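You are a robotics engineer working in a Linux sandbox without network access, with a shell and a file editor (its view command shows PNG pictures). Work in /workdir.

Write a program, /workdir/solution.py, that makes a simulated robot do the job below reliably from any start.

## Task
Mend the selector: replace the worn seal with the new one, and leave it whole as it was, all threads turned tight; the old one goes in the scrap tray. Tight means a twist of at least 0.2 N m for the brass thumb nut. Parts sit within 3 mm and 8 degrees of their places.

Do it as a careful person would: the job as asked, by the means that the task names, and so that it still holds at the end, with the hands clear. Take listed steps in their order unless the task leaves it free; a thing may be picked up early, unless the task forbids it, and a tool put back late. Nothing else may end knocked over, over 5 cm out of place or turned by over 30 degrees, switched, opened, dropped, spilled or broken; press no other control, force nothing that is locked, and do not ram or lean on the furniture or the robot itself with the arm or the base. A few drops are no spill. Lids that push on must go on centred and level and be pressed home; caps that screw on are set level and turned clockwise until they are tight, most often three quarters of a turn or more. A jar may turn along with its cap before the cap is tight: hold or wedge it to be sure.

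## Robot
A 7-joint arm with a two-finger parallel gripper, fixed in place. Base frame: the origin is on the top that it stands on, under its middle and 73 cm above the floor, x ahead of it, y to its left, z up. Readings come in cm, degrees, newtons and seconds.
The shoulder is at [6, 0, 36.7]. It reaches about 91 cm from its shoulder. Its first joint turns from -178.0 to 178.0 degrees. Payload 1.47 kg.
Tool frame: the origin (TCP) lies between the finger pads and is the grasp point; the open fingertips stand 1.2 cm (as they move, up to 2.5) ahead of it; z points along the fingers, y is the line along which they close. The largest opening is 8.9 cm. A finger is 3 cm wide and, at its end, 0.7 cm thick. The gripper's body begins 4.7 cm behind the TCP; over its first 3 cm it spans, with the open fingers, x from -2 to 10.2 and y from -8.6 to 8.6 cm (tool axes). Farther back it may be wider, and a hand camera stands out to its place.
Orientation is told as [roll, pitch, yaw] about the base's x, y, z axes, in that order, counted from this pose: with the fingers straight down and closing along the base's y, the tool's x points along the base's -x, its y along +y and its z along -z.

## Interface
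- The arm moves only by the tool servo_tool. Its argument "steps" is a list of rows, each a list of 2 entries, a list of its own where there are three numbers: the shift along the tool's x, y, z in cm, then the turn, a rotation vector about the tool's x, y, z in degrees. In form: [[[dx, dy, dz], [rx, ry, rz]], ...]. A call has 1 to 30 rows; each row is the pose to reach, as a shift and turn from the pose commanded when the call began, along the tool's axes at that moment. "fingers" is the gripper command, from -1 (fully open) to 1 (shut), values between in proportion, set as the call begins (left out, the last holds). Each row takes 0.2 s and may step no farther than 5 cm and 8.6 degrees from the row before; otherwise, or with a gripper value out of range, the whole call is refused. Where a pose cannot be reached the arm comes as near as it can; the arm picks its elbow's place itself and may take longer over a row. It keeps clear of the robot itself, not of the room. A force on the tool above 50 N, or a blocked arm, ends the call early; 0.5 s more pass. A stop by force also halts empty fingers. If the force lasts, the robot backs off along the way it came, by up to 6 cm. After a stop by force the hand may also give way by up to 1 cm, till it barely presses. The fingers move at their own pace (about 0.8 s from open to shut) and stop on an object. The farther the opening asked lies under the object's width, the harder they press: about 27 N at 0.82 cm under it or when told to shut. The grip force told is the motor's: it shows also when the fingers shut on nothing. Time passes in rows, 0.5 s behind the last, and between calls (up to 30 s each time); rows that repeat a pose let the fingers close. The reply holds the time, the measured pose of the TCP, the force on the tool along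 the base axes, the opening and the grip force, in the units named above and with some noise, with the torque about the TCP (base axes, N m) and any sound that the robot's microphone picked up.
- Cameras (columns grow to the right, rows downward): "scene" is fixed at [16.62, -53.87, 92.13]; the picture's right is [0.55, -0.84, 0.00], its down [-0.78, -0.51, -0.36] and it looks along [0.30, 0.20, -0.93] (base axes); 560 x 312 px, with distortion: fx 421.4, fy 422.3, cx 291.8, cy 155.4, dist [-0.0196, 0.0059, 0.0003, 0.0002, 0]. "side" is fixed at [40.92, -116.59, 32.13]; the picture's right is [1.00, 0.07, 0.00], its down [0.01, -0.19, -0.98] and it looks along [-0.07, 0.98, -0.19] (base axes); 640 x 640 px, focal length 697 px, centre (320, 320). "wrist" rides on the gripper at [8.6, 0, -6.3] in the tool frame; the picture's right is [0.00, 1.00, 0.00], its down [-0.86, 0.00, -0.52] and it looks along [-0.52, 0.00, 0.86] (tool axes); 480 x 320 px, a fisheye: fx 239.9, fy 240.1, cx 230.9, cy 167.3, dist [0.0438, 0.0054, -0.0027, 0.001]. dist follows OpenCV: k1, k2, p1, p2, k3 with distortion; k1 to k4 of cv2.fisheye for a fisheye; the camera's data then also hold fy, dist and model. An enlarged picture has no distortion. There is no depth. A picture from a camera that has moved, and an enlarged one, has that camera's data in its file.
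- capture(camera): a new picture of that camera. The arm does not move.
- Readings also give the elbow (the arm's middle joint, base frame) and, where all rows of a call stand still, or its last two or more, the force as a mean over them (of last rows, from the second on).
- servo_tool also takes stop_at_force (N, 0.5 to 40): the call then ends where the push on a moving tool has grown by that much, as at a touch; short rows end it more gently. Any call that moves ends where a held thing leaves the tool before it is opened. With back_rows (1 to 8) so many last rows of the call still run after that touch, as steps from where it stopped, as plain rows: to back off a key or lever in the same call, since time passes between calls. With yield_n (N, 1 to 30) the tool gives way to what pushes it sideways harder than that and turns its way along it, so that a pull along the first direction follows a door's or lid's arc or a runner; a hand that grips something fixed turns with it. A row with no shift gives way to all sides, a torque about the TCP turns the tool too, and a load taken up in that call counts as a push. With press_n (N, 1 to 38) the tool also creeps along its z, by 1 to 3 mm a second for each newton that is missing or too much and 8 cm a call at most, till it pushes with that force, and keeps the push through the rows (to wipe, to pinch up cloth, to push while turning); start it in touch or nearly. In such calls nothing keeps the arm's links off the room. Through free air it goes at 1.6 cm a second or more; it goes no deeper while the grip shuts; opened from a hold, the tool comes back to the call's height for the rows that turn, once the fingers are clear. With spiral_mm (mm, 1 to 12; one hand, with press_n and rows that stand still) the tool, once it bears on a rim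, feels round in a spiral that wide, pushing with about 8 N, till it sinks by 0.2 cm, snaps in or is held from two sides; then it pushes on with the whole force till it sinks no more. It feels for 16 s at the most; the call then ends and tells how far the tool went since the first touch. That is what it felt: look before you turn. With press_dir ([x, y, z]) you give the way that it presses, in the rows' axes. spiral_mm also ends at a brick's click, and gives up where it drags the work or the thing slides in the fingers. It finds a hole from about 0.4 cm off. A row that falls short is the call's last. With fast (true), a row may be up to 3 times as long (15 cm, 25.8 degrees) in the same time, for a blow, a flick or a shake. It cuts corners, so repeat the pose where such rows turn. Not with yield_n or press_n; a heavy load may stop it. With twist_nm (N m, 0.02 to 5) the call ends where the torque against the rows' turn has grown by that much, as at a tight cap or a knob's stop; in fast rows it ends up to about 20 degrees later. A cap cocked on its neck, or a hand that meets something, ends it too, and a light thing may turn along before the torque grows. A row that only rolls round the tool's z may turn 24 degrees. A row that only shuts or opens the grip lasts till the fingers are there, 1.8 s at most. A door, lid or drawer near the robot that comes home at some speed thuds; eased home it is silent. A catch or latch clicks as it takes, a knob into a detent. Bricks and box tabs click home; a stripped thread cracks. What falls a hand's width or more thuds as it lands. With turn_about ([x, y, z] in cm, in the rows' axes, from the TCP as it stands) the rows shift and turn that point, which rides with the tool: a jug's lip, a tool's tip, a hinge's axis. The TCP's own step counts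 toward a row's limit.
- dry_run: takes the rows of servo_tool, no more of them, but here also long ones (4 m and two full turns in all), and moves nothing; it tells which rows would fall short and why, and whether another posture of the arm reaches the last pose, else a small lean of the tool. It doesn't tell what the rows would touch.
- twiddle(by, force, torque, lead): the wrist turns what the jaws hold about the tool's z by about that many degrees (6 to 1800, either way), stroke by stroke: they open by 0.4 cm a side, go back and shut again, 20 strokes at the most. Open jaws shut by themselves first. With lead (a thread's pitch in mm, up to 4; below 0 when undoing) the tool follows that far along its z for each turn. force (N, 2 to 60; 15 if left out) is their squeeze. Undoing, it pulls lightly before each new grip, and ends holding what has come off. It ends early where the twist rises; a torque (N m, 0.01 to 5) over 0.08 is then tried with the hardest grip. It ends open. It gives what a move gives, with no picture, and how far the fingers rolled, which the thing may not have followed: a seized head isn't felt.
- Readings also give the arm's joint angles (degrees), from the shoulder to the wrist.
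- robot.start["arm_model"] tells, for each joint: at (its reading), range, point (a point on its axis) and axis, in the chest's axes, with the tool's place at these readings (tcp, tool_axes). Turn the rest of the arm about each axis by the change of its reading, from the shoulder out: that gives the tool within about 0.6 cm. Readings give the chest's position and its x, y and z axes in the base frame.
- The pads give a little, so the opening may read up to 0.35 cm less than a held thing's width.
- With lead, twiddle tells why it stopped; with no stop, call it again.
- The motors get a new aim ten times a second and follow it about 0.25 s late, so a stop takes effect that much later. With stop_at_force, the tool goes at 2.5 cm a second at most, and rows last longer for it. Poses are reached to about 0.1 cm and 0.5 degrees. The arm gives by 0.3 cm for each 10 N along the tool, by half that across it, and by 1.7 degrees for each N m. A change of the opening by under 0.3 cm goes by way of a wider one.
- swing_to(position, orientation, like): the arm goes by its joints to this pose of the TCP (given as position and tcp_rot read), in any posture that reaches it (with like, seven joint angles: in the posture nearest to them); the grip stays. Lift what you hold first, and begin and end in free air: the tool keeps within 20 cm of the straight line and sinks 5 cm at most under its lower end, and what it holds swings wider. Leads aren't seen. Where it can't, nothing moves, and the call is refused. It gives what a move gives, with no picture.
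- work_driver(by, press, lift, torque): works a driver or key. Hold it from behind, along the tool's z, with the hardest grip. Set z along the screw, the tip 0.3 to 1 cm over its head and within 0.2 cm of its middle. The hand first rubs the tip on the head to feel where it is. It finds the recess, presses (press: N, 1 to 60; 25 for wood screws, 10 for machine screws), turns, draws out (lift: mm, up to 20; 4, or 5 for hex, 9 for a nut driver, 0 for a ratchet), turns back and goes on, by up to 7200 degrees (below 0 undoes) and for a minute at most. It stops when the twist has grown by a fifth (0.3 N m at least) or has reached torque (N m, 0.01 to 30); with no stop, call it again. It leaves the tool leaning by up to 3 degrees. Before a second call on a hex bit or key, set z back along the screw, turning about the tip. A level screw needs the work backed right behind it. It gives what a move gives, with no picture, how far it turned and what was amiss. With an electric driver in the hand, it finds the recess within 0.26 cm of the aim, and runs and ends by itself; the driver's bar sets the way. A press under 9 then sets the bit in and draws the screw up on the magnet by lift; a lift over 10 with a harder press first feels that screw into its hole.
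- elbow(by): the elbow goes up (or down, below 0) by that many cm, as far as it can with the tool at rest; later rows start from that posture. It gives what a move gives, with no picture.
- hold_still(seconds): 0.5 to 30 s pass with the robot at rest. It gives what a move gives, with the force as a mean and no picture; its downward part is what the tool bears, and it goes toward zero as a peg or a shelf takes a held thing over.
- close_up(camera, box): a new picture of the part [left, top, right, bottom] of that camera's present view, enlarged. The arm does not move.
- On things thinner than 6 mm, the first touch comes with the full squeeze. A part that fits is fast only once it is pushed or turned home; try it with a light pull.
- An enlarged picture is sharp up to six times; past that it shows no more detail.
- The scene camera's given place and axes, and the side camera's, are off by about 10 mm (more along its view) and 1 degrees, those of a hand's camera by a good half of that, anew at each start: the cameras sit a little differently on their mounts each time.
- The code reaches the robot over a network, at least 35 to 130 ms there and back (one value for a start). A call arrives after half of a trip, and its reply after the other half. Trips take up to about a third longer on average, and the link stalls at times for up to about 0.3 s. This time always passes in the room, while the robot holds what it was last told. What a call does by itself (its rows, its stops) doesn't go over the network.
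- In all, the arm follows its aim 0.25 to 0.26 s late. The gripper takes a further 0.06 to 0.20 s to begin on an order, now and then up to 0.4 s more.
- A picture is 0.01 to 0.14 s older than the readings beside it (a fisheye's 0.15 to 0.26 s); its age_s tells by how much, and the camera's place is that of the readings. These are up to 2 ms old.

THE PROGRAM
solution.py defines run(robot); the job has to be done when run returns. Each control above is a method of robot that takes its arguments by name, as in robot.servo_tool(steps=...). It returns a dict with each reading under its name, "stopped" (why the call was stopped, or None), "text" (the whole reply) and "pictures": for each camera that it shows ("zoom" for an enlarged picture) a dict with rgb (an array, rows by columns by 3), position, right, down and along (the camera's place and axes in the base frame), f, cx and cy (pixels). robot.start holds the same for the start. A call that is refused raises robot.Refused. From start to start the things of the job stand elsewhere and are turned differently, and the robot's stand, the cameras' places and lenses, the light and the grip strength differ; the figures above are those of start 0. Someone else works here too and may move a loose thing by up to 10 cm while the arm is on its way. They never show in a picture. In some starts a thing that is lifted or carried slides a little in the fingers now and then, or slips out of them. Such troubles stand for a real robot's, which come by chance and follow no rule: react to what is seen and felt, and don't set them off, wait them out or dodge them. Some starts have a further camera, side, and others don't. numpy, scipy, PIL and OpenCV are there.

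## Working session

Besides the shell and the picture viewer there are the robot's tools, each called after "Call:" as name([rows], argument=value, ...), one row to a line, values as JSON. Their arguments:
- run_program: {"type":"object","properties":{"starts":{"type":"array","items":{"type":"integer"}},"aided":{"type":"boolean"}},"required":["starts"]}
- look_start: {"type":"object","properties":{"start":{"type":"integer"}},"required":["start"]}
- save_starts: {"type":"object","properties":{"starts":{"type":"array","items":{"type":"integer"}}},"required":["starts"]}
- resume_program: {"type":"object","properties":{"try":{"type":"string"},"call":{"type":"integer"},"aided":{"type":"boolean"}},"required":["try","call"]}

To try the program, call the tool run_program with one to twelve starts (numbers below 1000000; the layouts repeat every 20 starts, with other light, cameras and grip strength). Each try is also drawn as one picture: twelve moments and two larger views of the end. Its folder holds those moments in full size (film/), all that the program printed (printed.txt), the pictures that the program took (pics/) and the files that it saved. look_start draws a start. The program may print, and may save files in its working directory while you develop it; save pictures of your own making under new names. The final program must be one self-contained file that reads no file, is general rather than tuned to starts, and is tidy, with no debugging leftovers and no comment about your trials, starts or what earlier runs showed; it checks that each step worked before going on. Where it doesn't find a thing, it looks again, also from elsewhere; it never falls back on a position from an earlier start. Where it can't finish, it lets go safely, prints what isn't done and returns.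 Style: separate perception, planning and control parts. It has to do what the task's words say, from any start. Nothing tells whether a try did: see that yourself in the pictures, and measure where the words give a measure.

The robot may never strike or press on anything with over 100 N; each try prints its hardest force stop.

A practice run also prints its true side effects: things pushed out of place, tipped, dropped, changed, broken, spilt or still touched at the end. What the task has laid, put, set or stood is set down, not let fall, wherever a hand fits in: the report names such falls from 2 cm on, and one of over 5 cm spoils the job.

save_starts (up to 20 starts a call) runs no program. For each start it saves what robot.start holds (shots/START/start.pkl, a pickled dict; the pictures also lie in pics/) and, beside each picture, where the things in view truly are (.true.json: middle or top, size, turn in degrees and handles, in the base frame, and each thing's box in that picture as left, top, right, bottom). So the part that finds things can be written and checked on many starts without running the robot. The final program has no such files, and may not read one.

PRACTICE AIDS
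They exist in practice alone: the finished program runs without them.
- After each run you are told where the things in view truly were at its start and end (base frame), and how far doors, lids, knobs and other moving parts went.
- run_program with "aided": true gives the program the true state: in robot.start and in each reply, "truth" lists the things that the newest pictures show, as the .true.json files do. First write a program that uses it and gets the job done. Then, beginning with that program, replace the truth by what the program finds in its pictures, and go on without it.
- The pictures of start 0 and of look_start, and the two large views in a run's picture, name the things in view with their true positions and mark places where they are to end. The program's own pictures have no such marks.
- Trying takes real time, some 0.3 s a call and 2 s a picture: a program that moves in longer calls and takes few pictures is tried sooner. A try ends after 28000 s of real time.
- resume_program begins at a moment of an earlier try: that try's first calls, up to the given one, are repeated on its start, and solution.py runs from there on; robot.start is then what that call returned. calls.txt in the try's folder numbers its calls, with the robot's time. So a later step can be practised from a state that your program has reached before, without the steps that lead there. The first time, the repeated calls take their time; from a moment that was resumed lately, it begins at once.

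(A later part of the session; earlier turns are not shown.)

```bash
cd /workdir && cat depth.py && python3 depth.py 050_start57 050_start43 050_start54 050_start40 050_start44 050_start45 050_start46 050_start47 050_start53 050_start58 | cut -c1-400
```

```text
import sys,glob,numpy as np,cv2,json,re
from scipy import ndimage
def brass(im):
    h,s,v=cv2.split(cv2.cvtColor(cv2.GaussianBlur(im,(0,0),1.5).astype(np.float32),cv2.COLOR_BGR2HSV))
    m=(h>27)&(h<60)&(s>0.62); l,n=ndimage.label(ndimage.binary_opening(m,iterations=3))
    c=[(np.hypot(*(np.array(ndimage.center_of_mass(l==k))-320)),k) for k in range(1,n+1) if (l==k).sum()>2500]
    return ndimage.find_objects((l==min(c)[1]).astype(int))[0]
for run in sys.argv[1:]:
    out=[]
    for i in (0,1):
        try:
            fs=sorted(glob.glob(f'runs/{run}/nut{i}_*.png'),key=lambda f:int(f.split('_')[-1][:-4])); a,b=[cv2.imread(f) for f in fs]
            ys,xs=brass(a); w=xs.stop-xs.start; sc=w/2.5
            g=lambda im:cv2.GaussianBlur(im.astype(np.float32).mean(2),(0,0),1.2)
            x0,x1,y0,y1=xs.start+int(.27*w),xs.start+int(.73*w),ys.start+int(.04*w),ys.start+int(.33*w)
            W=np.array([[1,0,x0],[0,1,y0]],np.float32); cc,W=cv2.findTransformECC(g(a)[y0:y1,x0:x1],g(b),W,cv2.MOTION_TRANSLATION,(3,200,1e-7))
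            out.append('%d (%.2f, %d px/cm)'%((W[1,2]-y0)/sc/.96*3600,cc,sc))
        except Exception as e: out.append('?')
    L=open(f'runs/{run}/log.txt').read()
    tw=re.findall(r"twidd.*'torque': ([\d.]+).*j7 [-\d.]+ (.{0,5})",L); F=re.findall(r"'fingers': 1.0.*gap [\d.]+ ([\d.]+)",L)
    print(run,'depth',out,'grip',F[0] if F else '',' '.join(t+('*' if 'the' in s else '') for t,s in tw))
050_start57 depth ['?', '?'] grip 19.7 0.25 0.23 0.21 0.21 0.25 0.23 0.21 0.21 0.25 0.23 0.21 0.21 0.25 0.23 0.21 0.21 0.25 0.23 0.21 0.21 0.25 0.23 0.21 0.21 0.25 0.23 0.21 0.21 0.25 0.23 0.21 0.21 0.25 0.23 0.21 0.21 0.25 0.23 0.21 0.21 0.25 0.23 0.21 0.21 0.25 0.23 0.21 0.21 0.25 0.23 0.21 0.21 0.25 0.23 0.21 0.21 0.25 0.23 0.21 0.21 0.25 0.23 0.21 0.21 0.25 0.23 0.21 0.21 0.25 0.23 0.21 0.21 0
050_start43 depth ['33 (1.00, 56 px/cm)', '9 (0.98, 50 px/cm)'] grip 20.8 0.25 0.23 0.21 0.21 0.25 0.23 0.21 0.21 0.25 0.23 0.21* 0.25 0.23 0.21 0.21 0.25 0.23 0.21 0.21 0.25 0.23 0.21 0.21 0.25 0.23 0.21* 0.25 0.23 0.21 0.21 0.25 0.23* 0.25 0.23 0.21 0.21 0.25 0.23 0.21 0.21*
050_start54 depth ['19 (0.97, 78 px/cm)', '43 (0.96, 67 px/cm)'] grip 27.6 0.25 0.23 0.21* 0.25 0.23 0.21* 0.25 0.23* 0.25 0.23 0.21*
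050_start40 depth ['97 (0.92, 52 px/cm)', '-27 (0.83, 56 px/cm)'] grip 27.7 0.25* 0.25* 0.25* 0.25 0.23 0.21*
050_start44 depth ['?', '214 (0.47, 82 px/cm)'] grip 27.8 0.25* 0.25* 0.25* 0.25 0.23 0.21*
050_start45 depth ['25 (1.00, 66 px/cm)', '48 (0.95, 57 px/cm)'] grip 27.9 0.25* 0.25* 0.25 0.23* 0.25 0.23*
050_start46 depth ['63 (0.99, 49 px/cm)', '32 (0.96, 53 px/cm)'] grip 28.0 0.25* 0.25 0.23* 0.25* 0.25 0.23*
050_start47 depth ['67 (0.99, 48 px/cm)', '?'] grip 27.6 0.25* 0.25* 0.25 0.23* 0.25 0.23*
050_start53 depth ['41 (0.96, 58 px/cm)', '36 (0.96, 53 px/cm)'] grip 28.0 0.25 0.23* 0.25 0.23* 0.25* 0.25 0.23*
050_start58 depth ['109 (0.87, 52 px/cm)', '29 (0.98, 57 px/cm)'] grip 27.7 0.25 0.23* 0.25 0.23* 0.25 0.23 0.21* 0.25 0.23*
```

```bash
cd /workdir && cat src/a_head.py src/g_control.py
```

```text
"""Replace the worn seal of the selector valve.

The program has four parts: perception (pictures to poses), planning (poses to
grasps, places and paths), control (moves of the arm) and the job, which runs
the steps and checks each one. Lengths are in cm, angles in degrees.
"""
from dataclasses import dataclass
from itertools import combinations, product

import cv2
import numpy as np
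from scipy import ndimage
from scipy.optimize import least_squares
from scipy.spatial.transform import Rotation

# ============================================================================
# Sizes of the things. A part's frame is in the middle of its underside.
# ============================================================================

BODY_SIZE, FOOT_SIZE = (15.0, 6.4, 4.5), (20.4, 2.4, 0.6)
STUD_X, STUD_TOP, STUD_WIDTH, POST_WIDTH = 5.8, 8.35, 0.6, 1.4
ROTOR_WIDTH, ROTOR_TOP, KEY_TOP = 4.0, 5.3, 6.1
PLATE_SEAT, NUT_SEAT = 6.5, 7.3
THREAD_PITCH, THREAD_LENGTH = 0.1, 0.62
PLATE_ROCK = 95.0          # how much farther a nut turns while the plate's other end is free to rise
PROOF_TORQUES = (0.25, 0.23, 0.21, 0.21)    # N m; a weak grip slips at the higher ones

NUT_RADIUS, NUT_HEIGHT = 1.26, 1.55
COLLAR_RADIUS, COLLAR_HEIGHT = 0.75, 0.5
SEAL_RADIUS, SEAL_HEIGHT = 1.6, 1.2
GROOVE_LENGTH, GROOVE_OFFSET = 1.12, 1.055
PLATE_SIZE = (14.4, 4.0, 0.8)
BOSS_RADIUS, BOSS_TOP, STATOR_HEIGHT, PORT_CIRCLE = 1.8, 2.4, 3.0, 1.1
TRAY_SIZE, TRAY_WALL, TRAY_FLOOR = (11.0, 9.0, 2.8), 0.5, 0.4

UP = np.array([0.0, 0.0, 1.0])


class Trouble(Exception):
    """A step did not work."""


class Blocked(Trouble):
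    """The hand met something that was not known to be there."""


class BadGrip(Trouble):
    """The held part has to be set down and taken anew."""


class Lost(Trouble):
    """A thing is nowhere to be seen."""


# ============================================================================
# Geometry
# ============================================================================

def wrap(angle, period=360.0):
    return (angle + period / 2) % period - period / 2


def unit(vectors):
    vectors = np.asarray(vectors, float)
    return vectors / np.maximum(np.linalg.norm(vectors, axis=-1, keepdims=True), 1e-12)


def heading(vector):
    return float(np.degrees(np.arctan2(vector[1], vector[0])))


def direction(angle):
    return np.array([np.cos(np.radians(angle)), np.sin(np.radians(angle)), 0.0])


def turn(vector):
    return Rotation.from_rotvec(np.array(vector, float), degrees=True).as_matrix()


def turn_vector(matrix):
    return Rotation.from_matrix(matrix).as_rotvec(degrees=True)


def turn_between(a, b):
    """The shortest rotation vector that takes unit vector a to b."""
    axis = np.cross(a, b)
    angle = np.degrees(np.arctan2(np.linalg.norm(axis), np.dot(a, b)))
    return angle * unit(axis if np.linalg.norm(axis) > 1e-9 else np.cross(a, [1.0, 0.0, 0.0]))


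def flat_distance(a, b):
    return float(np.hypot(a[0] - b[0], a[1] - b[1]))


def ring(radius, heights, count=36):
    angles = np.arange(count) * 2 * np.pi / count
    return np.array([[radius * np.cos(a), radius * np.sin(a), z] for z in heights for a in angles])


def lattice(xs, ys, zs):
    return np.array([[x, y, z] for x in xs for y in ys for z in zs], float)


class Pose:
    """A place p and axes R (as columns)."""

    def __init__(self, p=(0, 0, 0), R=None):
        self.p = np.array(p, float)
        self.R = np.eye(3) if R is None else np.array(R, float)

    @staticmethod
    def level(p, yaw=0.0):
        return Pose(p, turn(yaw * UP))

    def __matmul__(self, other):
        return Pose(self.apply(other.p), self.R @ other.R)

    def inverse(self):
        return Pose(-self.R.T @ self.p, self.R.T)

    def apply(self, points):
        return np.asarray(points, float) @ self.R.T + self.p

    def local(self, points):
        return (np.asarray(points, float) - self.p) @ self.R

    def shifted(self, by):
        return Pose(self.p + by, self.R)

    def at_height(self, z):
        return self.shifted((z - self.p[2]) * UP)

    def turned(self, vector, about):
        R = turn(vector)
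        return Pose(about + R @ (self.p - about), R @ self.R)

    @property
    def axis(self):
        return self.R[:, 2]

    @property
    def yaw(self):
        return heading(self.R[:, 0])

    @property
    def tilt(self):
        return float(np.degrees(np.arccos(np.clip(self.R[2, 2], -1, 1))))


# ============================================================================
# Control
# ============================================================================

class Arm:
    """Moves the hand in the base frame and notices when a held part is gone."""

    def __init__(self, robot, reach):
        self.robot, self.reach = robot, reach
        self.reply = robot.start
        self.aim, self.fixes = self.hand, 1
        self.grip = None
        self.at_rest = True

    @property
    def hand(self):
        rotation = Rotation.from_euler("xyz", self.reply["tcp_rot"], degrees=True)
        return Pose(self.reply["position"], rotation.as_matrix() @ hand_axes(0))

    @property
    def opening(self):
        return self.reply["finger_gap"]

    @property
    def squeezing(self):
        return self.reply["gripper_force"] > 5

    @property
    def force(self):
        return np.array(self.reply.get("mean force", self.reply["wrist_force"]), float)

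    def _check_grip(self):
        if self.grip and self.opening < self.grip.opening - 0.6:
            raise Trouble(f"the {self._part_with(fell=True).name} slipped out of the fingers")

    def _part_with(self, fell=False):
        grip, self.grip = self.grip, None
        grip.part.pose, grip.part.fell = self.hand @ grip.pose, fell
        return grip.part

    def _servo(self, rows, **options):
        """Runs rows; tells whether all of them were reached."""
        self.reply = self.robot.servo_tool(steps=np.asarray(rows, float).tolist(), **options)
        self.at_rest = False
        goal = self.aim @ Pose(rows[-1][0], turn(rows[-1][1]))
        whole = not self.reply["stopped"] and "out of reach" not in self.reply["text"]
        if whole and "press_n" not in options:
            self.aim = goal
        elif "stop_at_force" in options and "on the row's line" in self.reply["text"]:
            way = unit(goal.p - self.aim.p)
            self.aim = self.aim.shifted(way * np.dot(self.hand.p - self.aim.p, way))
        else:
            self.aim, self.fixes = self.hand, 1
        self._check_grip()
        return whole

    def follow(self, poses, **options):
        """Goes through poses that are a row apart; tells whether it got to the last."""
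        poses = list(poses)
        while poses:
            rows = []
            while poses and len(rows) < 30 and (not rows or np.linalg.norm(rows[-1][1]) < 165):
                step = self.aim.inverse() @ poses.pop(0)
                rows.append([step.p, turn_vector(step.R)])
            if not self._servo(rows, **options):
                return False
        return True

    def _line(self, start, goal, step, eased=False):
        way, angle = self.reach.between(start, goal, self.reply["joint angles"][6] if start is self.aim else 0)
        rows = max(np.linalg.norm(goal.p - start.p) / step, angle / 8)
        speeds = np.ones(int(rows) + 1)
        if eased and rows > 0.3:
            speeds = np.convolve(speeds, np.ones(3))
        return [way(t) for t in np.cumsum(speeds) / speeds.sum()]

    def move(self, *waypoints):
        """Goes through free air, gently if it carries something."""
        legs = zip([self.aim, *waypoints], waypoints)
        step = 1.6 if self.grip else 3.0
        if not self.follow(pose for start, goal in legs for pose in self._line(start, goal, step, eased=True)):
            self.reach.missed.append(waypoints[-1])
            raise Trouble(f"a move fell short ({self.reply['stopped'] or 'out of reach'})")

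    def _note(self, reply):
        """Takes the reply of a call that moves the arm in its own way."""
        self.reply = reply
        self.aim, self.fixes, self.at_rest = self.hand, 1, False
        self._check_grip()

    def raise_elbow(self):
        """Brings the elbow up again if it has drifted aside."""
        aside = direction(self.reach.bearing(self.aim.p) + 90)
        if abs(np.dot(self.reply["elbow"] - self.reach.shoulder, aside)) > 13:
            self._note(self.robot.elbow(by=30))

    def free_wrist(self):
        """Rolls back if the last joint is at its end."""
        last_joint = self.reply["joint angles"][6]
        if abs(last_joint) > 168:
            self.screw(-np.copysign(90, last_joint), pitch=0, step=8)

    @property
    def wound_up(self):
        """Whether the shoulder has turned so far round that its first joint may come to its end."""
        return abs(self.reply["joint angles"][2]) > 85

    def unwind(self):
        """Swings the arm back to its usual posture, high up and where the upper arm stands upright."""
        bearing = self.reach.bearing(self.aim.p)
        self.move(self.aim.at_height(max(self.aim.p[2], 15.0)),
                  self.reach.hand(self.reach.shoulder + 48 * direction(bearing)))
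        self._note(self.robot.swing_to(position=self.reply["position"], orientation=self.reply["tcp_rot"],
                                       like=[bearing, 0, 0, 120, 0, 60, 0]))

    def settle(self, seconds=1.0):
        """Comes to rest in free air."""
        self.reply = self.robot.hold_still(seconds=seconds)
        self.at_rest = True
        # Rows count from the commanded pose, which is not told: it is taken as the mean of the readings.
        error = self.aim.inverse() @ self.hand
        self.fixes = min(self.fixes + 1, 8)
        self.aim = self.aim @ Pose(error.p / self.fixes, turn(turn_vector(error.R) / self.fixes))
        self._check_grip()

    def feel(self, goal, force=3.0, step=0.15):
        """Goes straight toward goal till it meets this force; tells whether it did."""
        return not self.follow(self._line(self.aim, goal, step), stop_at_force=force)

    def wait(self, rows=3, **options):
        return self._servo(np.zeros((rows, 2, 3)), **options)

    def open(self, opening=FULL_OPENING):
        if self.grip:
            self._part_with()
        if abs(self.opening - opening) > 0.3:
            self.wait(1, fingers=float(np.clip(1 - 2 * opening / FULL_OPENING, -1, 1)))

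    def shut_on(self, part):
        """Shuts the fingers; tells whether they stopped at the part's width."""
        self.wait(1, fingers=1.0)
        return -0.45 < self.opening - part.waist[0] < 0.25

    def screw(self, angle, pitch=THREAD_PITCH, step=23.0, **options):
        """Rolls clockwise by angle along a thread; tells whether it got all the way."""
        count = int(abs(angle) / step) + 1
        rows = [[[0, 0, pitch * a / 360], [0, 0, a]] for a in np.linspace(0, angle, count + 1)[1:]]
        return self._servo(rows, **options)

    def tug(self):
        """Pulls lightly upward; tells whether what the fingers hold is fast. If not, it stays lifted."""
        home = self.aim
        for lift in (0.2, 0.4):
            self.follow([home.shifted(lift * UP)] * 4)
            if self.force[2] < -2.8:
                self.follow([home])
                return True
        return False

    def twist(self, torque):
        """Turns a nut that is nearly home, and so hardly sinks; tells whether the torque was reached."""
        self._note(self.robot.twiddle(by=90, force=60, torque=torque, lead=0.1))
        return "rose to the torque" in (self.reply["stopped"] or "")


class Eyes:
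    """Takes pictures; the wrist camera's come with corrected pose and colours."""

    def __init__(self, robot, arm):
        self.robot, self.arm = robot, arm
        self.finder = View(robot.start["pictures"]["wrist"])
        self.mount, self.tint = arm.hand.inverse() @ self.finder.camera, 1.0

    def corrected(self, picture, hand=None):
        return WristView(picture, hand or self.arm.hand, self.mount, self.tint)

    def fixed(self):
        """Pictures of the cameras that stand in the room."""
        for camera in self.robot.start["pictures"]:
            if camera != "wrist":
                yield View(self.robot.capture(camera=camera)["pictures"][camera])

    def wide(self):
        if not self.arm.at_rest:
            self.arm.settle()
        return self.corrected(self.robot.capture(camera="wrist")["pictures"]["wrist"])

    def close(self, point, radius):
        """An enlarged wrist picture of what lies within radius of a point."""
        if not self.arm.at_rest:
            self.arm.settle()
        finder = self.finder
        finder.camera = self.arm.hand @ self.mount
        half = np.clip(radius * finder.scale_at(point), 40, 155)
        middle = np.clip(finder.project(point), half, finder.size - half)
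        box = [int(edge) for edge in (*(middle - half), *(middle + half))]
        return self.corrected(self.robot.close_up(camera="wrist", box=box)["pictures"]["zoom"])
```

```bash
cd /workdir && sed -n 1,330p src/h_job.py
```

```text
# ============================================================================
# The job
# ============================================================================

class Scout:
    """Takes the camera to where it can see, and keeps the poses of the things up to date."""
    OVERVIEW_HEIGHT = 32.0
    CALIBRATION_POSES = ((100, 0, 15), (50, 7, 13), (0, 2, 20), (-20, -1, 13), (-60, 7, 13), (-120, 0, 15),
                         (-90, 4, 18), (20, 5, 15), (75, 3, 17))    # spin, way back from the ports, height

    def __init__(self, arm, eyes, reach):
        self.arm, self.eyes, self.reach = arm, eyes, reach
        self.world = self.planner = None

    def _mend_posture(self):
        self.arm.raise_elbow()
        if self.arm.wound_up and not self.arm.grip:
            self.arm.unwind()

    def travel(self, goal):
        self._mend_posture()
        self.arm.move(*self.planner.route(self.arm.aim, goal, self.arm.opening, self.arm.grip))

    def overviews(self, point):
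        """Wide pictures all round from high over a point."""
        arm = self.arm
        arm.move(arm.aim.at_height(max(arm.aim.p[2], self.OVERVIEW_HEIGHT)))
        self._mend_posture()
        for spin in np.copysign(120, self.reach.spin(arm.aim)) * np.array([1, 0, -1]):
            arm.move(self.reach.hand(point, spin).at_height(self.OVERVIEW_HEIGHT))
            yield self.eyes.wide()

    def _valve_hints(self):
        for view in self.eyes.fixed():
            yield from sight_valves(view)
        side = np.copysign(1, self.arm.aim.p[1])
        for bearing in side * np.array([80, 40, 0, -40, -80]):
            for view in list(self.overviews(50 * direction(bearing))):
                yield from sight_valves(view)

    def _calibrate(self, stator, valve):
        """Measures the wrist camera's mount and the seated stator; tells whether that worked."""
        guess, sightings = valve.at_height(PLATE_SEAT), []
        for spin, back, height in self.CALIBRATION_POSES:
            self._mend_posture()
            self.arm.move(self.reach.hand(valve.p + height * UP, spin) @ Pose([-back, 0, 0]))
            seen = stator.sight(self.eyes.close(guess.apply(STATOR_HEIGHT * UP), 4.5), guess.apply(UP))
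            sightings += [seen] if seen else []
            if len(sightings) >= 6:
                mount, pose = calibrate(sightings, self.eyes.mount, guess)
                if sum(misfit([seen], pose) < 0.04 for seen in sightings) >= 5:
                    self.eyes.mount, stator.pose = mount, pose
                    return True
        return False

    def survey(self, stator, tray, others):
        """Finds the valve, calibrates the camera on it and maps the table."""
        self.arm.open()
        for hint in self._valve_hints():
            if not self.reach.allows(self.reach.hand(hint.p + 20 * UP)):
                continue
            views = list(self.overviews(hint.p - 2 * unit(hint.p)))
            valves = [valve for view in views for valve in sight_valves(view) if flat_distance(valve.p, hint.p) < 12]
            if not valves:
                continue
            valve = Pose.level(np.median([valve.p for valve in valves], axis=0), valves[0].yaw)
            self.eyes.tint = self.eyes.tint * table_tint(views, valve)
            if self._calibrate(stator, valve):
                break
        else:
            raise Lost("the valve was not found")
        views = [self.eyes.corrected(view.picture, view.hand) for view in views]
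        trays = (tray.locate_in(view, place) for view in views for place in tray.glimpses(view, 0))
        tray.pose = next(filter(None, trays), None)
        self.world = World(stator.pose.at_height(0), [stator, tray, *others])
        self.world.map_table(views)
        self.planner = Planner(self.reach, self.world)

    def _places(self, part, view):
        """Places on the table or the valve where a wide picture may show the part, nearest first."""
        world, places = self.world, []
        for z in (0.0, BODY_SIZE[2], NUT_SEAT):
            places += [place for place in part.glimpses(view, z)
                       if world.room(place) > -0.6 * part.size[1] and abs(world.ground(place, part) - z) < 1.6]
        last = world.valve.p if part.pose is None else part.pose.p
        places = [place for place in places if not self._taken(part, place)]
        return sorted(places, key=lambda place: flat_distance(place, last) + 4 * max(place[2] - last[2], 0))

    def _taken(self, part, place):
        return any(type(other) is type(part) and other is not part and flat_distance(other.middle, place) < 1.5
                   for other in self.world.things)

    def _examine(self, part, point, spin):
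        """Looks closely at a point from two sides; tells whether the part was measured there."""
        try:
            lookouts = self.planner.lookouts(point, spin, FULL_OPENING, part)
        except Trouble:
            return False
        sightings = []
        for hand in lookouts:
            self.travel(hand)
            self.arm.open()
            seen = part.sight(self.eyes.close(point, max(4.5, 0.42 * part.size[0])), point)
            if seen is None:
                return False
            sightings.append(seen)
            point = seen.view.on_level(seen.pixels.mean(axis=0), point[2])
        pose = part.locate(sightings, lambda trial: self.world.gap_under(part, trial))
        if pose is None or self._taken(part, pose.apply(part.size[2] / 2 * UP)):
            return False
        part.pose = pose
        return True

    def _wide_views(self):
        """Ever wider looks: from here, from over the valve, from the room, from round the valve."""
        yield self.eyes.wide()
        for offset in ((0, 0, 0), None, (-18, -8, 0), (-18, 14, 0), (0, -14, 0)):
            point = self.world.valve.apply(offset or (-18, -8, 0))
            if self.reach.allows(self.reach.hand(point).at_height(self.OVERVIEW_HEIGHT)):
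                self.travel(self.reach.hand(point).at_height(self.OVERVIEW_HEIGHT))
                yield from list(self.overviews(point) if offset else self.eyes.fixed())

    def find(self, part):
        """Measures the part where it was last seen, or else searches for it."""
        spin = float(np.clip(self.reach.spin(self.arm.aim), -45, 30))
        if part.pose is not None and self._examine(part, part.middle, spin):
            return
        visited = []
        for view in self._wide_views():
            for place in self._places(part, view)[:4]:
                visits = sum(flat_distance(place, earlier) < 2.5 for earlier in visited)
                visited.append(place)
                if visits < 3 and self._examine(part, place, (-75, 45, -15)[visits]):
                    return
        raise Lost(f"the {part.name} was not found")

    def find_tray(self, tray):
        for view in self._wide_views():
            for place in self._places(tray, view)[:2]:
                self.travel(self.planner.lookouts(place + 5 * UP, 0, self.arm.opening, tray)[0])
                pose = tray.locate_in(self.eyes.close(place, 10), place)
                if pose is not None:
                    tray.pose = pose
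                    self.world.map_table([self.eyes.wide()])
                    return
        raise Lost(f"the {tray.name} was not found")

    def glance_round(self, busy):
        """Takes rough note of where the other things on the table lie now."""
        self.travel(self.reach.hand(self.world.valve.p).at_height(20))
        views = list(self.overviews(self.world.valve.apply([-2, 0, 0])))
        for thing in self.world.things:
            if thing is not busy and thing.pose is not None and thing.pose.p[2] < 0.25:
                places = [place for view in views for place in self._places(thing, view) if place[2] < 3]
                shift = min((place - thing.middle for place in places), key=np.linalg.norm, default=0 * UP)
                if 1.0 < np.linalg.norm(shift) < 12:
                    thing.pose = thing.pose.shifted(shift)

    def confirm(self, part):
        """Looks at the part from where the hand is; tells whether it still lies as it was seen."""
        seen = part.sight(self.eyes.close(part.middle, 3.0), part.middle)
        if seen is None:
            return False
        across_sight = np.linalg.svd([part.middle - seen.view.camera.p])[2][1:]
        pose = fit([seen], part.pose, across_sight, UP)
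        if np.linalg.norm(pose.p - part.pose.p) > 0.35 or misfit([seen], pose) > 1.5 * part.tolerance:
            return False
        part.pose = pose
        return True

    def check_grip(self):
        """Looks at a part that is held straight, and takes note if it has slid."""
        self.arm.settle()
        grip, hand = self.arm.grip, self.arm.hand
        part = grip.part
        part.pose = hand @ (grip.shown or grip.pose)
        seen = part.sight(self.eyes.close(part.middle, 3.0), part.middle) if grip.slant < 25 else None
        if seen is None:
            return
        freedoms = [(UP, ()), (FREE, hand.R[:, 1])]      # an outline hardly shows depth: first try a sag
        if isinstance(seen, Marks):
            freedoms = [(FREE, [hand.R[:, 1], part.pose.axis])]
        poses = (fit([seen], part.pose, *freedom) for freedom in freedoms)
        pose = next((pose for pose in poses if misfit([seen], pose) < part.tolerance), None)
        if pose is None:
            return
        shown = hand.inverse() @ pose
        if grip.shown is None:
            grip.shown = shown
        elif np.mean(np.abs(seen.errors(part.pose) - seen.errors(pose))) > seen.NOISE:
            grip.pose, grip.shown = shown @ grip.shown.inverse() @ grip.pose, shown


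class Handler:
    """Picks parts up, sets them down and turns the nuts."""
    STROKE = 290.0
    HOVER = 1.2

    def __init__(self, arm, scout):
        self.arm, self.scout = arm, scout
        self.reach, self.planner = scout.reach, scout.planner
        self.doubted = None     # where a part was last looked for in vain from over it

    def rise(self, by):
        self.arm.move(self.arm.aim.shifted(by * UP))

    def _descend(self, hand):
        """Lowers the open fingers to a grasp, by feel for the last stretch."""
        self.arm.move(hand.shifted(1.7 * UP))
        if self.arm.feel(hand, force=4.0, step=0.25):
            if self.arm.hand.p[2] > hand.p[2] + 0.3:
                self.reach.missed.append(hand)
                raise Blocked("the hand met something")
            self.rise(0.15)

    def _take_hold(self, part):
        """Notes how the part sits between the shut fingers, which centre it."""
        self.scout.confirm(part)
        pose = self.arm.hand.inverse() @ part.pose
        pose = pose.shifted([0, -pose.apply(part.size[2] / 2 * UP)[1], 0])
        self.arm.grip = Grip(part, self.arm.opening, pose)
        self.scout.check_grip()

    def can_pick(self, part):
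        try:
            self.planner.grasp(part, self.arm.aim)
        except Trouble:
            return False
        return True

    def pick(self, part):
        arm = self.arm
        if arm.grip:
            return
        hand, middle = self.planner.grasp(part, arm.aim), part.middle
        arm.open(part.waist[0] + JAW_PLAY)
        self.scout.travel(hand.shifted(3.5 * UP))
        measured_again = self.doubted is not None and np.linalg.norm(middle - self.doubted) < 0.2
        if not self.scout.confirm(part) and not measured_again:
            self.doubted = middle
            raise Trouble(f"the {part.name} is not where it was seen")
        self._descend(hand.shifted(part.middle - middle))
        if not arm.shut_on(part) and not (part.toppled and arm.opening > 0.8):
            raise Trouble(f"the fingers missed the {part.name}")
        self._take_hold(part)
        if arm.feel(arm.aim.shifted(2.4 * UP), force=15.0, step=0.3):
            arm.open(part.waist[0] + JAW_PLAY)
            raise Trouble(f"the {part.name} does not come up")

    def _bring(self, hand_for, hover):
        """Carries the held part over its goal; hand_for() is the hand there, for the grip as it is."""
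        self.scout.travel(hand_for().shifted(hover * UP))
        for _ in range(3):
            before = self.arm.grip.pose
            self.scout.check_grip()
            if self.arm.grip.pose is before:
                break
            self.scout.travel(hand_for().shifted(hover * UP))
        return self.arm.aim.shifted(-hover * UP)

    def _touch_down(self, hand, force=3.0):
        """Lowers the held part till it touches; tells how far over the goal that was."""
        if not self.arm.feel(hand.shifted(-0.9 * UP), force):
            raise Trouble(f"nothing was felt under the {self.arm.grip.part.name}")
        return self.arm.hand.p[2] - hand.p[2]

    def let_go(self):
        self.arm.open(self.arm.grip.part.waist[0] + RELEASE_PLAY)
        self.rise(3.5)

    def park(self):
        arm = self.arm
        hand = self._bring(lambda: self.planner.parking(arm.grip, arm.aim), self.HOVER)
        if self._touch_down(hand) > 0.65:
            self.reach.missed.append(hand)
            raise Blocked(f"something lies where the {arm.grip.part.name} was to go")
        self.let_go()

    def lay_in(self, tray):
        arm, scout = self.arm, self.scout
        for _ in range(3):
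            hand = self._bring(lambda: self.planner.scrapping(arm.grip, tray, arm.aim), 7.0)
            pose = tray.locate_in(scout.eyes.wide(), tray.middle)
            if pose is not None and flat_distance(pose.p, tray.pose.p) < 0.6:
                break
            scout.find_tray(tray)
        else:
            raise Trouble("the tray does not stay where it was seen")
        arm.move(hand.shifted(3.2 * UP))
        if self._touch_down(hand.shifted(-0.7 * UP)) > 1.0:
            self.reach.missed.append(hand)
            raise Trouble("the hand met the tray's rim")
        self.let_go()

    def _press_home(self, hand, play):
        """Lowers the held part into its seat, feeling round for it if it lands on a rim."""
        if self._touch_down(hand, force=7.0) > play:
            self.arm.wait(press_n=6, spiral_mm=3)
            if self.arm.hand.p[2] > hand.p[2] + play:
                raise BadGrip(f"the {self.arm.grip.part.name} did not go into its seat")

    def seat(self, seats, hover):
        """Puts the held part into one of these equivalent poses."""
        def hand_for():
            hand = self.planner.seating(self.arm.grip, seats, self.arm.aim)
            if hand is None or self.arm.grip.slant > 6 or self.arm.grip.overlap < 0.3:
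                raise BadGrip(f"the {self.arm.grip.part.name} is not held straight")
            return hand

        self._press_home(self._bring(hand_for, hover), 0.3)
        self.let_go()

    def _over_nut(self, nut, stud, spin):
        """Brings the open fingers round a nut that is on its stud, clear of the plate; gives that pose."""
        height = max(nut.pose.p[2], NUT_SEAT) + 0.35 + fingertip(2 * NUT_RADIUS)
        hand = self.reach.hand(stud, spin).at_height(height)
        self.arm.open(2 * NUT_RADIUS + JAW_PLAY)
        self.scout.travel(hand.shifted(3.5 * UP))
        self.arm.settle()
        self._descend(hand)
        return hand

    def _regrip(self, nut, stud, roll):
        """Opens, rolls back for the next stroke and shuts again."""
        arm = self.arm
        arm.open(2 * NUT_RADIUS + 1.0)
        arm.screw(roll, pitch=0)
        arm.settle(0.5)
        arm.move(self.reach.hand(stud, self.reach.spin(arm.aim)).at_height(arm.aim.p[2]))
        self._grip_nut(nut)
```

```bash
cd /workdir && sed -n 330,610p src/h_job.py; cat dbg_log.py
```

```text
        self._grip_nut(nut)

    def _grip_nut(self, nut):
        if not self.arm.shut_on(nut):
            raise Trouble(f"the fingers missed the {nut.name}")

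    def _lift_off(self, nut):
        if self.arm.feel(self.arm.aim.shifted(1.0 * UP), force=6.0):
            self.arm.open(2 * NUT_RADIUS + 1.0)
            raise Trouble(f"the {nut.name} hangs on its thread")

    def unscrew(self, nut, stud):
        arm = self.arm
        self._over_nut(nut, stud, -self.STROKE / 2)
        self._grip_nut(nut)
        height = arm.aim.p[2]
        for _ in range(12):
            if not arm.screw(-self.STROKE):
                raise Trouble(f"the {nut.name} does not turn")
            if not arm.tug():
                break
            self._regrip(nut, stud, self.STROKE)
        else:
            raise Trouble(f"the {nut.name} does not come off")
        self._lift_off(nut)
        nut.pose = Pose(stud).at_height(nut.pose.p[2] + arm.aim.p[2] - height)
        self._take_hold(nut)

    def start_nut(self, nut, stud):
        """Sets the held nut on its stud and turns it with a light push till the thread has taken."""
        arm = self.arm

        def hand_for():
            grip = arm.grip
            if grip.slant > 4 or abs(grip.pose.p[0]) > 0.3 or grip.overlap < 0.4:
                raise BadGrip(f"the {nut.name} is not held straight")
            hand = self.reach.hand(stud, self.STROKE / 2).at_height(NUT_SEAT + THREAD_LENGTH)
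            return hand @ Pose(-grip.pose.p)

        for _ in range(3):
            self._press_home(self._bring(hand_for, 1.6), 0.28)
            for _ in range(2):
                pivot = arm.hand.local(stud + STUD_TOP * UP)
                arm.screw(self.STROKE / 2, pitch=0, step=8, press_n=3, turn_about=pivot.tolist())
            if arm.tug():
                return
            self._lift_off(nut)
        raise BadGrip(f"the thread of the {nut.name} did not take")

    def run_down(self, nut, stud, slack):
        """Turns the started nut clockwise till it meets resistance, then back by slack."""
        arm = self.arm
        for _ in range(12):
            self._regrip(nut, stud, -self.STROKE)
            if not arm.screw(self.STROKE, twist_nm=0.1):
                break
        if slack:
            self._regrip(nut, stud, self.reach.spin(arm.aim))
            arm.screw(-slack)
        arm.open(2 * NUT_RADIUS + JAW_PLAY)
        self.rise(3.5)

    def tighten(self, nut, stud):
        """Turns the nut till the fingers slip on it; tells whether it then bore a proof torque."""
        arm = self.arm
        hand = self._over_nut(nut, stud, self.STROKE / 2)
        for torque in PROOF_TORQUES:
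            for _ in range(2):
                self._grip_nut(nut)
                arm.screw(self.STROKE, pitch=0)
                arm.open(2 * NUT_RADIUS + JAW_PLAY)
                arm.screw(self.reach.spin(arm.aim) - self.STROKE / 2, pitch=0)
            tight = arm.twist(torque)
            if tight:
                break
            arm.move(hand)
        self.rise(3.5)
        return tight


class Job:
    """The steps of the repair in their order; each is repeated till it is seen to be done."""
    TRIES = 15

    def __init__(self, robot):
        reach = Reach(robot.start)
        self.refused = robot.Refused
        self.arm = Arm(robot, reach)
        self.scout = Scout(self.arm, Eyes(robot, self.arm), reach)
        self.world = self.handler = None
        self.nuts = [Nut("near nut"), Nut("far nut")]
        self.stator, self.tray = Stator("stator head"), Tray("scrap tray")
        self.worn, self.new = WornSeal("worn seal"), NewSeal("new seal")

    def steps(self):
        return [("find the valve", lambda: self.persist(None, self.find_valve)),
                ("find the new seal and the tray", lambda: self.persist(None, self.find_loose_things)),
                ("take the near nut off", lambda: self.take_off_nut(0)),
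                ("take the far nut off", lambda: self.take_off_nut(1)),
                ("lift the stator head off", self.take_off_stator),
                ("put the worn seal in the scrap tray", self.scrap_worn_seal),
                ("fit the new seal", self.fit_new_seal),
                ("put the stator head back", self.fit_stator),
                ("screw the near nut on", lambda: self.fit_nut(0, slack=PLATE_ROCK)),
                ("screw the far nut on", lambda: self.fit_nut(1, slack=0)),
                ("tighten both nuts", self.tighten_nuts),
                ("see that the worn seal is still in the tray", self.check_tray)]

    def find_valve(self):
        self.scout.survey(self.stator, self.tray, [*self.nuts, self.worn, self.new])
        self.world, self.handler = self.scout.world, Handler(self.arm, self.scout)
        self.worn.pose = self.world.valve.at_height(ROTOR_TOP)
        for nut, stud in zip(self.nuts, self.world.studs):
            nut.pose = Pose(stud).at_height(NUT_SEAT)
        return True

    def find_loose_things(self):
        self.scout.find(self.new)
        self.scout.find_tray(self.tray)
        return True

    def persist(self, part, attempt):
        """Repeats an attempt on a part till it tells that its step is done."""
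        trouble = None
        for _ in range(self.TRIES):
            try:
                if trouble:
                    self.recover(trouble, part)
                trouble = None
                if attempt():
                    return
            except Lost:
                raise
            except (Trouble, self.refused) as error:
                print(f"Trouble: {error}.")
                trouble = error
        raise Trouble(f"{self.TRIES} tries failed")

    def recover(self, trouble, part):
        self.back_off()
        self.arm.free_wrist()
        self.arm.raise_elbow()
        if self.arm.wound_up:
            self.arm.unwind()
        if isinstance(trouble, Blocked):
            self.scout.glance_round(part)
        if isinstance(trouble, BadGrip) and self.arm.grip:
            self.handler.park()

    def back_off(self):
        """Raises the hand a little, having let go of what it grips but does not carry."""
        if self.arm.squeezing and not self.arm.grip:
            self.arm.open(max(self.arm.opening + JAW_PLAY, 4.0))
        self.arm.feel(self.arm.aim.shifted(3.5 * UP), force=20.0, step=0.5)

    def achieve(self, part, done, act):
        """Acts on a part till it is seen to lie as wanted."""
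        def attempt():
            if not self.arm.grip:
                self.scout.find(part)
                if done():
                    return True
            act()
            return False

        self.persist(part, attempt)

    @staticmethod
    def stands_aside(part):
        return part.pose.p[2] < 0.25 and part.pose.tilt < 5

    @staticmethod
    def on_stud(nut, stud):
        return flat_distance(nut.pose.p, stud) < 0.3 and NUT_SEAT - 0.3 < nut.pose.p[2] < STUD_TOP

    def seated(self, part, height):
        error = self.world.valve.at_height(height).inverse() @ part.pose
        return np.linalg.norm(error.p) < 0.22 and error.tilt < 3 and abs(wrap(error.yaw, 180)) < 6

    def take_nut(self, nut, stud):
        if not self.arm.grip and self.on_stud(nut, stud):
            self.handler.unscrew(nut, stud)
        self.handler.pick(nut)

    def take_off_nut(self, index):
        nut, stud = self.nuts[index], self.world.studs[index]

        def act():
            self.take_nut(nut, stud)
            self.handler.park()

        self.achieve(nut, lambda: self.stands_aside(nut), act)

    def take_off_stator(self):
        def act():
            self.handler.pick(self.stator)
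            self.handler.park()

        self.achieve(self.stator, lambda: self.stands_aside(self.stator), act)

    def scrap_worn_seal(self):
        def act():
            self.handler.pick(self.worn)
            self.handler.lay_in(self.tray)

        def done():
            return self.tray.holds(self.worn) and not (self.worn.fell and self.handler.can_pick(self.worn))

        self.achieve(self.worn, done, act)

    def check_tray(self):
        self.scout.find_tray(self.tray)
        self.scrap_worn_seal()

    def fit_new_seal(self):
        seat = self.world.valve.at_height(ROTOR_TOP)

        def act():
            self.handler.pick(self.new)
            self.handler.seat([seat, seat @ Pose.level(0 * UP, 180)], KEY_TOP - ROTOR_TOP + 1.0)

        self.achieve(self.new, lambda: self.seated(self.new, ROTOR_TOP), act)

    def fit_stator(self):
        def act():
            self.handler.pick(self.stator)
            self.handler.seat([self.world.valve.at_height(PLATE_SEAT)], STUD_TOP - PLATE_SEAT + 1.0)

        self.achieve(self.stator, lambda: self.seated(self.stator, PLATE_SEAT), act)

    def fit_nut(self, index, slack):
        nut, stud = self.nuts[index], self.world.studs[index]

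        def act():
            self.take_nut(nut, stud)
            self.handler.start_nut(nut, stud)
            self.handler.run_down(nut, stud, slack)

        self.achieve(nut, lambda: self.on_stud(nut, stud) and nut.pose.p[2] < NUT_SEAT + 0.2, act)

    def tighten_nuts(self):
        """Tightens the nuts by turns, so that the plate stays level, till each has twice proved tight."""
        proofs = [0, 0]

        def attempt():
            for index in (1, 0):
                if proofs[index] < 2:
                    proofs[index] += self.handler.tighten(self.nuts[index], self.world.studs[index])
            return min(proofs) == 2

        self.persist(None, attempt)

    def withdraw(self):
        """Sets down what is still held and takes the hand clear."""
        try:
            if self.arm.grip:
                self.handler.park()
        except Trouble:
            if self.arm.grip:
                self.arm.feel(self.arm.aim.at_height(2.0))
        self.arm.open(self.arm.opening + JAW_PLAY)
        self.arm.feel(self.arm.aim.at_height(max(self.arm.aim.p[2], 20.0)), force=10.0, step=0.5)


def run(robot):
    job = Job(robot)
    steps = job.steps()
    try:
        while steps:
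            steps[0][1]()
            steps.pop(0)
    except (Trouble, robot.Refused) as trouble:
        print(f"Stopped: {trouble}. Not done: {'; '.join(name for name, _ in steps)}.")
    job.withdraw()


# ---- development logging ----
import pickle,time,traceback
np.set_printoptions(precision=3,suppress=True,linewidth=200)
_H={}
class _Spy:
    def __init__(s,r): s.r=r; s.start=r.start; s.Refused=r.Refused; s.n=0; s.t=0; s.f=open('log.txt','w')
    def log(s,*a): print('%3d %6.1f'%(s.n,s.t),*a,file=s.f,flush=True)
    def __getattr__(s,name):
        def call(**k):
            s.n+=1; r=getattr(s.r,name)(**k); s.t=r.get('time',s.t)
            for p in r.get('pictures',{}).values(): _H[tuple(p['position'])]=(_J.arm.hand.p,_J.arm.hand.R)
            kk={a:b for a,b in k.items() if a!='steps'}
            if name not in('capture','close_up'):
                s.log('   .',name[:5],len(k.get('steps',[])),np.round(k['steps'][-1],2).ravel().tolist() if 'steps' in k else '',kk,'p',r['position'],'F',r['wrist_force'],'M',r['moment'],'gap',r['finger_gap'],r['gripper_force'],'j7',r['joint angles'][6],r['stopped'] or '', [l for l in r['text'].split('\n') if 'sound' in l.lower() or 'reach' in l or 'heard' in l] or '','J',np.round(r['joint angles'][:4]).astype(int).tolist(),'E',round(r['elbow'][2]))
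            return r
        return call
def _show(x):
    if isinstance(x,Pose):
        q=_J.scout.world.valve.inverse()@x if _J.scout.world else x
        return 'P(%s yaw %.1f tilt %.1f)'%(q.p,q.yaw,q.tilt)
    if isinstance(x,Part): return x.name+':'+_show(x.pose)
    if isinstance(x,(list,tuple)): return '['+' '.join(_show(y) for y in x)+']'
    if isinstance(x,(Marks,Silhouette,View,Grip)) or callable(x): return type(x).__name__
    if isinstance(x,float): return '%.3f'%x
    return str(x)
def _trace(cls,*names,extra=None):
    for name in names:
        def mk(f,name):
            def g(self,*a,**k):
                t=time.process_time()
                try: r=f(self,*a,**k)
                except Exception as e: _S.log(name,'RAISED',repr(e)); raise
                _S.log(name,_show(a),'->',_show(r),extra(self,a,r) if extra else '','cpu %.1f'%(time.process_time()-t)); return r
            return g
        setattr(cls,name,mk(getattr(cls,name),name))
def _gp(p): return 'None' if p is None else '%s sl %.1f yaw %.1f'%(p.p,180-p.tilt,p.yaw)
_trace(Scout,'_examine','find_tray','confirm','glance_round')
_trace(Scout,'_calibrate',extra=lambda s,a,r:(s.eyes.mount.p,turn_vector(s.eyes.mount.R),s.eyes.tint))
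_trace(Scout,'check_grip',extra=lambda s,a,r:'pose '+_gp(s.arm.grip.pose)+' shown '+_gp(s.arm.grip.shown))
_trace(Part,'locate',extra=lambda s,a,r:r and round(misfit(a[0],r),3))
_trace(Tray,'locate_in')
_trace(Handler,'pick','park','_touch_down','unscrew','start_nut','run_down','tighten','seat','lay_in')
_trace(Planner,'grasp','parking','scrapping',extra=lambda s,a,r:'spin %.0f'%s.reach.spin(r))
_cal=calibrate
def calibrate(S,m,g):
    r=_cal(S,m,g); _S.log('calibrate',np.array([misfit([x],r[1]) for x in S])); return r
_fit=fit
def fit(S,g,sh,tu=()):
    r=_fit(S,g,sh,tu)
    import sys
    if sys._getframe(1).f_code.co_name in('confirm','check_grip'): _S.log('  fit d',_J.arm.hand.R.T@(r.p-g.p),'rot',_J.arm.hand.R.T@turn_vector(r.R@g.R.T),'mis %.3f chg %.3f'%(misfit(S,r),np.mean(np.abs(S[0].errors(g)-S[0].errors(r)))))
    return r
_init=Job.__init__
def _i(s,r):
    global _J
    _J=s; _init(s,r)
Job.__init__=_i
def _side():
    if 'side' in _S.start['pictures']:
        v=View(_S.start['pictures']['side'])
        for i,s in enumerate(_J.world.studs):
            c=v.project(s+8*UP); cv2.imwrite('nut%d_%d.png'%(i,_S.n),_S.close_up(camera='side',box=[int(c[0]-45),int(c[1]-45),int(c[0]+45),int(c[1]+45)])['pictures']['zoom']['rgb'][...,::-1])
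def _after(name):
    f=getattr(Job,name)
    def g(s,*a,**k):
        r=f(s,*a,**k)
        try: _side()
        except Exception as e: _S.log('side',e)
        return r
    setattr(Job,name,g)
_after('find_valve'); _after('check_tray')
_run=run
def run(robot):
    global _S
    _S=_Spy(robot)
    try: _run(_S)
    except Exception: _S.log(traceback.format_exc()); print(traceback.format_exc()[-600:])
    pickle.dump(_H,open('hands.pkl','wb')); e=_J.scout.eyes; v=_J.scout.world and _J.scout.world.valve
    pickle.dump(((e.mount.p,e.mount.R),e.tint,v and (v.p,v.R)),open('state.pkl','wb'))
```

```bash
cd /workdir && ls runs/050_start57 | head -30; cat runs/050_start57/printed.txt; cat strokes.py; grep -n "run_down\|tighten" runs/050_start57/log.txt | cut -c1-160 | head -12
```

```text
calls.txt
film
film.png
hands.pkl
log.txt
nut0_32.png
nut1_33.png
pics
printed.txt
solution.py
state.pkl
Stopped: 15 tries failed. Not done: tighten both nuts; see that the worn seal is still in the tray.
import sys,re
for run in sys.argv[1:]:
    out=[];j=None
    for l in open(f'runs/{run}/log.txt'):
        m=re.search(r'j7 ([-\d.]+)',l)
        if 'twist_nm' in l or ('-290.0]' in l and '-0.08' in l): out.append('%d'%(float(m.group(1))-j)+('*' if 'torque grew' in l else ''))
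        if m: j=float(m.group(1))
        if re.search(r' (run_down|unscrew|tighten) ',l): print(run,l.split()[2:4],' '.join(out)); out=[]
        m=re.search(r'_examine \[(\w+ nut):P\(\[\s*([-\d.]+)\s+([-\d.]+)\s+([78][-\d.]+)',l)
        if m: print('    ',m.groups())
473:442  729.0 run_down [near nut:P([-5.796 -0.015  7.793] yaw -103.3 tilt 0.5) [ 40.8   -31.603   0.   ] 95.000] -> None  cpu 0.1
558:520  865.7 run_down [far nut:P([5.787 0.015 7.809] yaw -134.7 tilt 0.0) [ 49.005 -39.804   0.   ] 0] -> None  cpu 0.1
612:573 1027.2 tighten [far nut:P([ 5.802 -0.002  7.288] yaw 50.3 tilt 0.0) [ 49.005 -39.804   0.   ]] -> False  cpu 0.2
658:618 1170.2 tighten [near nut:P([-5.758  0.024  7.325] yaw 44.4 tilt 0.0) [ 40.8   -31.603   0.   ]] -> False  cpu 0.1
704:663 1299.7 tighten [far nut:P([ 5.802 -0.002  7.288] yaw 50.3 tilt 0.0) [ 49.005 -39.804   0.   ]] -> False  cpu 0.1
750:708 1429.7 tighten [near nut:P([-5.758  0.024  7.325] yaw 44.4 tilt 0.0) [ 40.8   -31.603   0.   ]] -> False  cpu 0.1
796:753 1561.0 tighten [far nut:P([ 5.802 -0.002  7.288] yaw 50.3 tilt 0.0) [ 49.005 -39.804   0.   ]] -> False  cpu 0.1
842:798 1700.1 tighten [near nut:P([-5.758  0.024  7.325] yaw 44.4 tilt 0.0) [ 40.8   -31.603   0.   ]] -> False  cpu 0.1
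888:843 1832.7 tighten [far nut:P([ 5.802 -0.002  7.288] yaw 50.3 tilt 0.0) [ 49.005 -39.804   0.   ]] -> False  cpu 0.1
934:888 1970.7 tighten [near nut:P([-5.758  0.024  7.325] yaw 44.4 tilt 0.0) [ 40.8   -31.603   0.   ]] -> False  cpu 0.1
980:933 2109.2 tighten [far nut:P([ 5.802 -0.002  7.288] yaw 50.3 tilt 0.0) [ 49.005 -39.804   0.   ]] -> False  cpu 0.1
1026:978 2246.5 tighten [near nut:P([-5.758  0.024  7.325] yaw 44.4 tilt 0.0) [ 40.8   -31.603   0.   ]] -> False  cpu 0.1
```

```bash
cd /workdir && cat dbg_base.py; echo ------; cat dbg_t.py; ls runs | tr '\n' ' '
```

```text
_M={'at': [-66.46, -8.13, 3.29, 127.67, 0.54, 60.44, 116.53], 'range': [[-175.0, 175.0], [-116.0, 118.0], [-175.0, 175.0], [-3.0, 181.0], [-175.0, 175.0], [-95.0, 178.0], [-175.0, 175.0]], 'point': [[6.0, 0.0, 0.0], [6.0, 0.0, 0.0], [4.35, 3.8, 29.01], [6.69, -0.84, 29.75], [21.78, -30.88, 19.6], [21.78, -30.88, 19.6], [25.17, -37.68, 9.9]], 'axis': [[0.0, 0.0, 1.0], [0.9168, 0.3994, 0.0], [-0.0565, 0.1296, 0.99], [0.8926, 0.4509, -0.0081], [0.3886, -0.7782, -0.4933], [0.8947, 0.4468, 0.0], [0.0, 0.0, -1.0]], 'slides': [False, False, False, False, False, False, False], 'tcp': [25.17, -37.68, -5.08], 'tool_axes': [[-1.0, -0.0001, 0.0], [-0.0001, 1.0, 0.0], [0.0, 0.0, -1.0]]}
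def setup(robot):
    global arm,reach,show,go,ramp,turn_by
    reach=Reach({**robot.start,'arm_model':_M}); arm=Arm(robot,reach)
    studs=[np.array([37.27,-28.08,10.15]),np.array([45.47,-36.28,10.15])]
    def yaw(i):
        U=arm.reply.get('truth',[]); U=U['things'] if isinstance(U,dict) else U
        return [(x['centre'][2],int(x['yaw'])) for x in U if 'nut' in x['name'] and abs(x['centre'][0]-studs[i][0])<1][:1]
    def go(i,spin):
        arm.open(3.8); arm.move(arm.aim.shifted(4*UP)); h=reach.hand(studs[i],spin); arm.move(h.shifted(4*UP)); arm.settle(); arm.move(h); arm.wait(1,fingers=1.0)
    def turn_by(i,a):
        go(i,a/2); arm.screw(a); print('turn',i,a,yaw(i))
    def ramp(i,Ts):
        out=[]
        for T in Ts:
            go(i,130); arm.screw(260,step=9,**({'twist_nm':T} if T else {})); out.append('%s%s:%s'%(T,'*' if arm.reply['stopped'] else '',yaw(i)))
            out+=[l for l in arm.reply['text'].split('\n') if 'sound' in l or 'heard' in l]
        print('ramp',i,*out)
------

def run(robot):
    reach=Reach(robot.start); arm=Arm(robot,reach)
    def show(t): print(t,arm.reply['time'],arm.reply['position'],arm.reply['tcp_rot'],np.round(arm.reply['joint angles']),arm.reply['stopped'])
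    for p,like in (([45,-28,32],[-165,-20,130,110,0,60,0]),([38,-5,32],[100,-10,-100,130,0,60,0])):
        arm.move(reach.hand(np.array(p,float))); show('at')
        arm._note(robot.swing_to(position=arm.reply['position'],orientation=arm.reply['tcp_rot'],like=like)); show('wound')
        arm.move(reach.hand(np.array(p,float),100).at_height(14)); show('low')
        arm.unwind(); show('unwound'); print(arm.reply['text'][:300])
        arm.settle(); show('settled')
002_start3 003_start3 004_start3 005_start3 006_start23 007_start23 008_start23 009_start23 011_start1 011_start10 011_start15 011_start18 011_start2 011_start4 011_start5 011_start8 012_start10 012_start20 012_start33 012_start36 012_start4 012_start8 013_start2 013_start4 014_start2 014_start4 015_start2 015_start4 016_start2 016_start23 016_start3 016_start4 017_start2 017_start4 018_start2 018_start4 019_start2 019_start23 019_start3 019_start4 020_start4 021_start4 022_start4 023_start4 024_start4 025_start2 026_start2 027_start2 028_start2 029_start2 030_start0 030_start6 030_start7 030_start9 031_start6 032_start6 033_start7 034_start11 034_start12 034_start13 034_start14 034_start16 034_start6 035_start2 036_start14 037_start14 038_start14 039_start11 039_start17 039_start19 039_start21 039_start25 039_start28 039_start34 040_start10 040_start13 040_start15 040_start18 040_start21 040_start4 041_start13 042_start13 043_start15 043_start9 044_start15 044_start9 045_start15 045_start2 045_start9 046_start16 046_start2 046_start9 047_start14 047_start2 047_start9 048_start0 048_start15 048_start19 048_start8 049_start1 049_start12 049_start15 049_start19 049_start8 050_start40 050_start43 050_start44 050_start45 050_start46 050_start47 050_start53 050_start54 050_start57 050_start58 
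```

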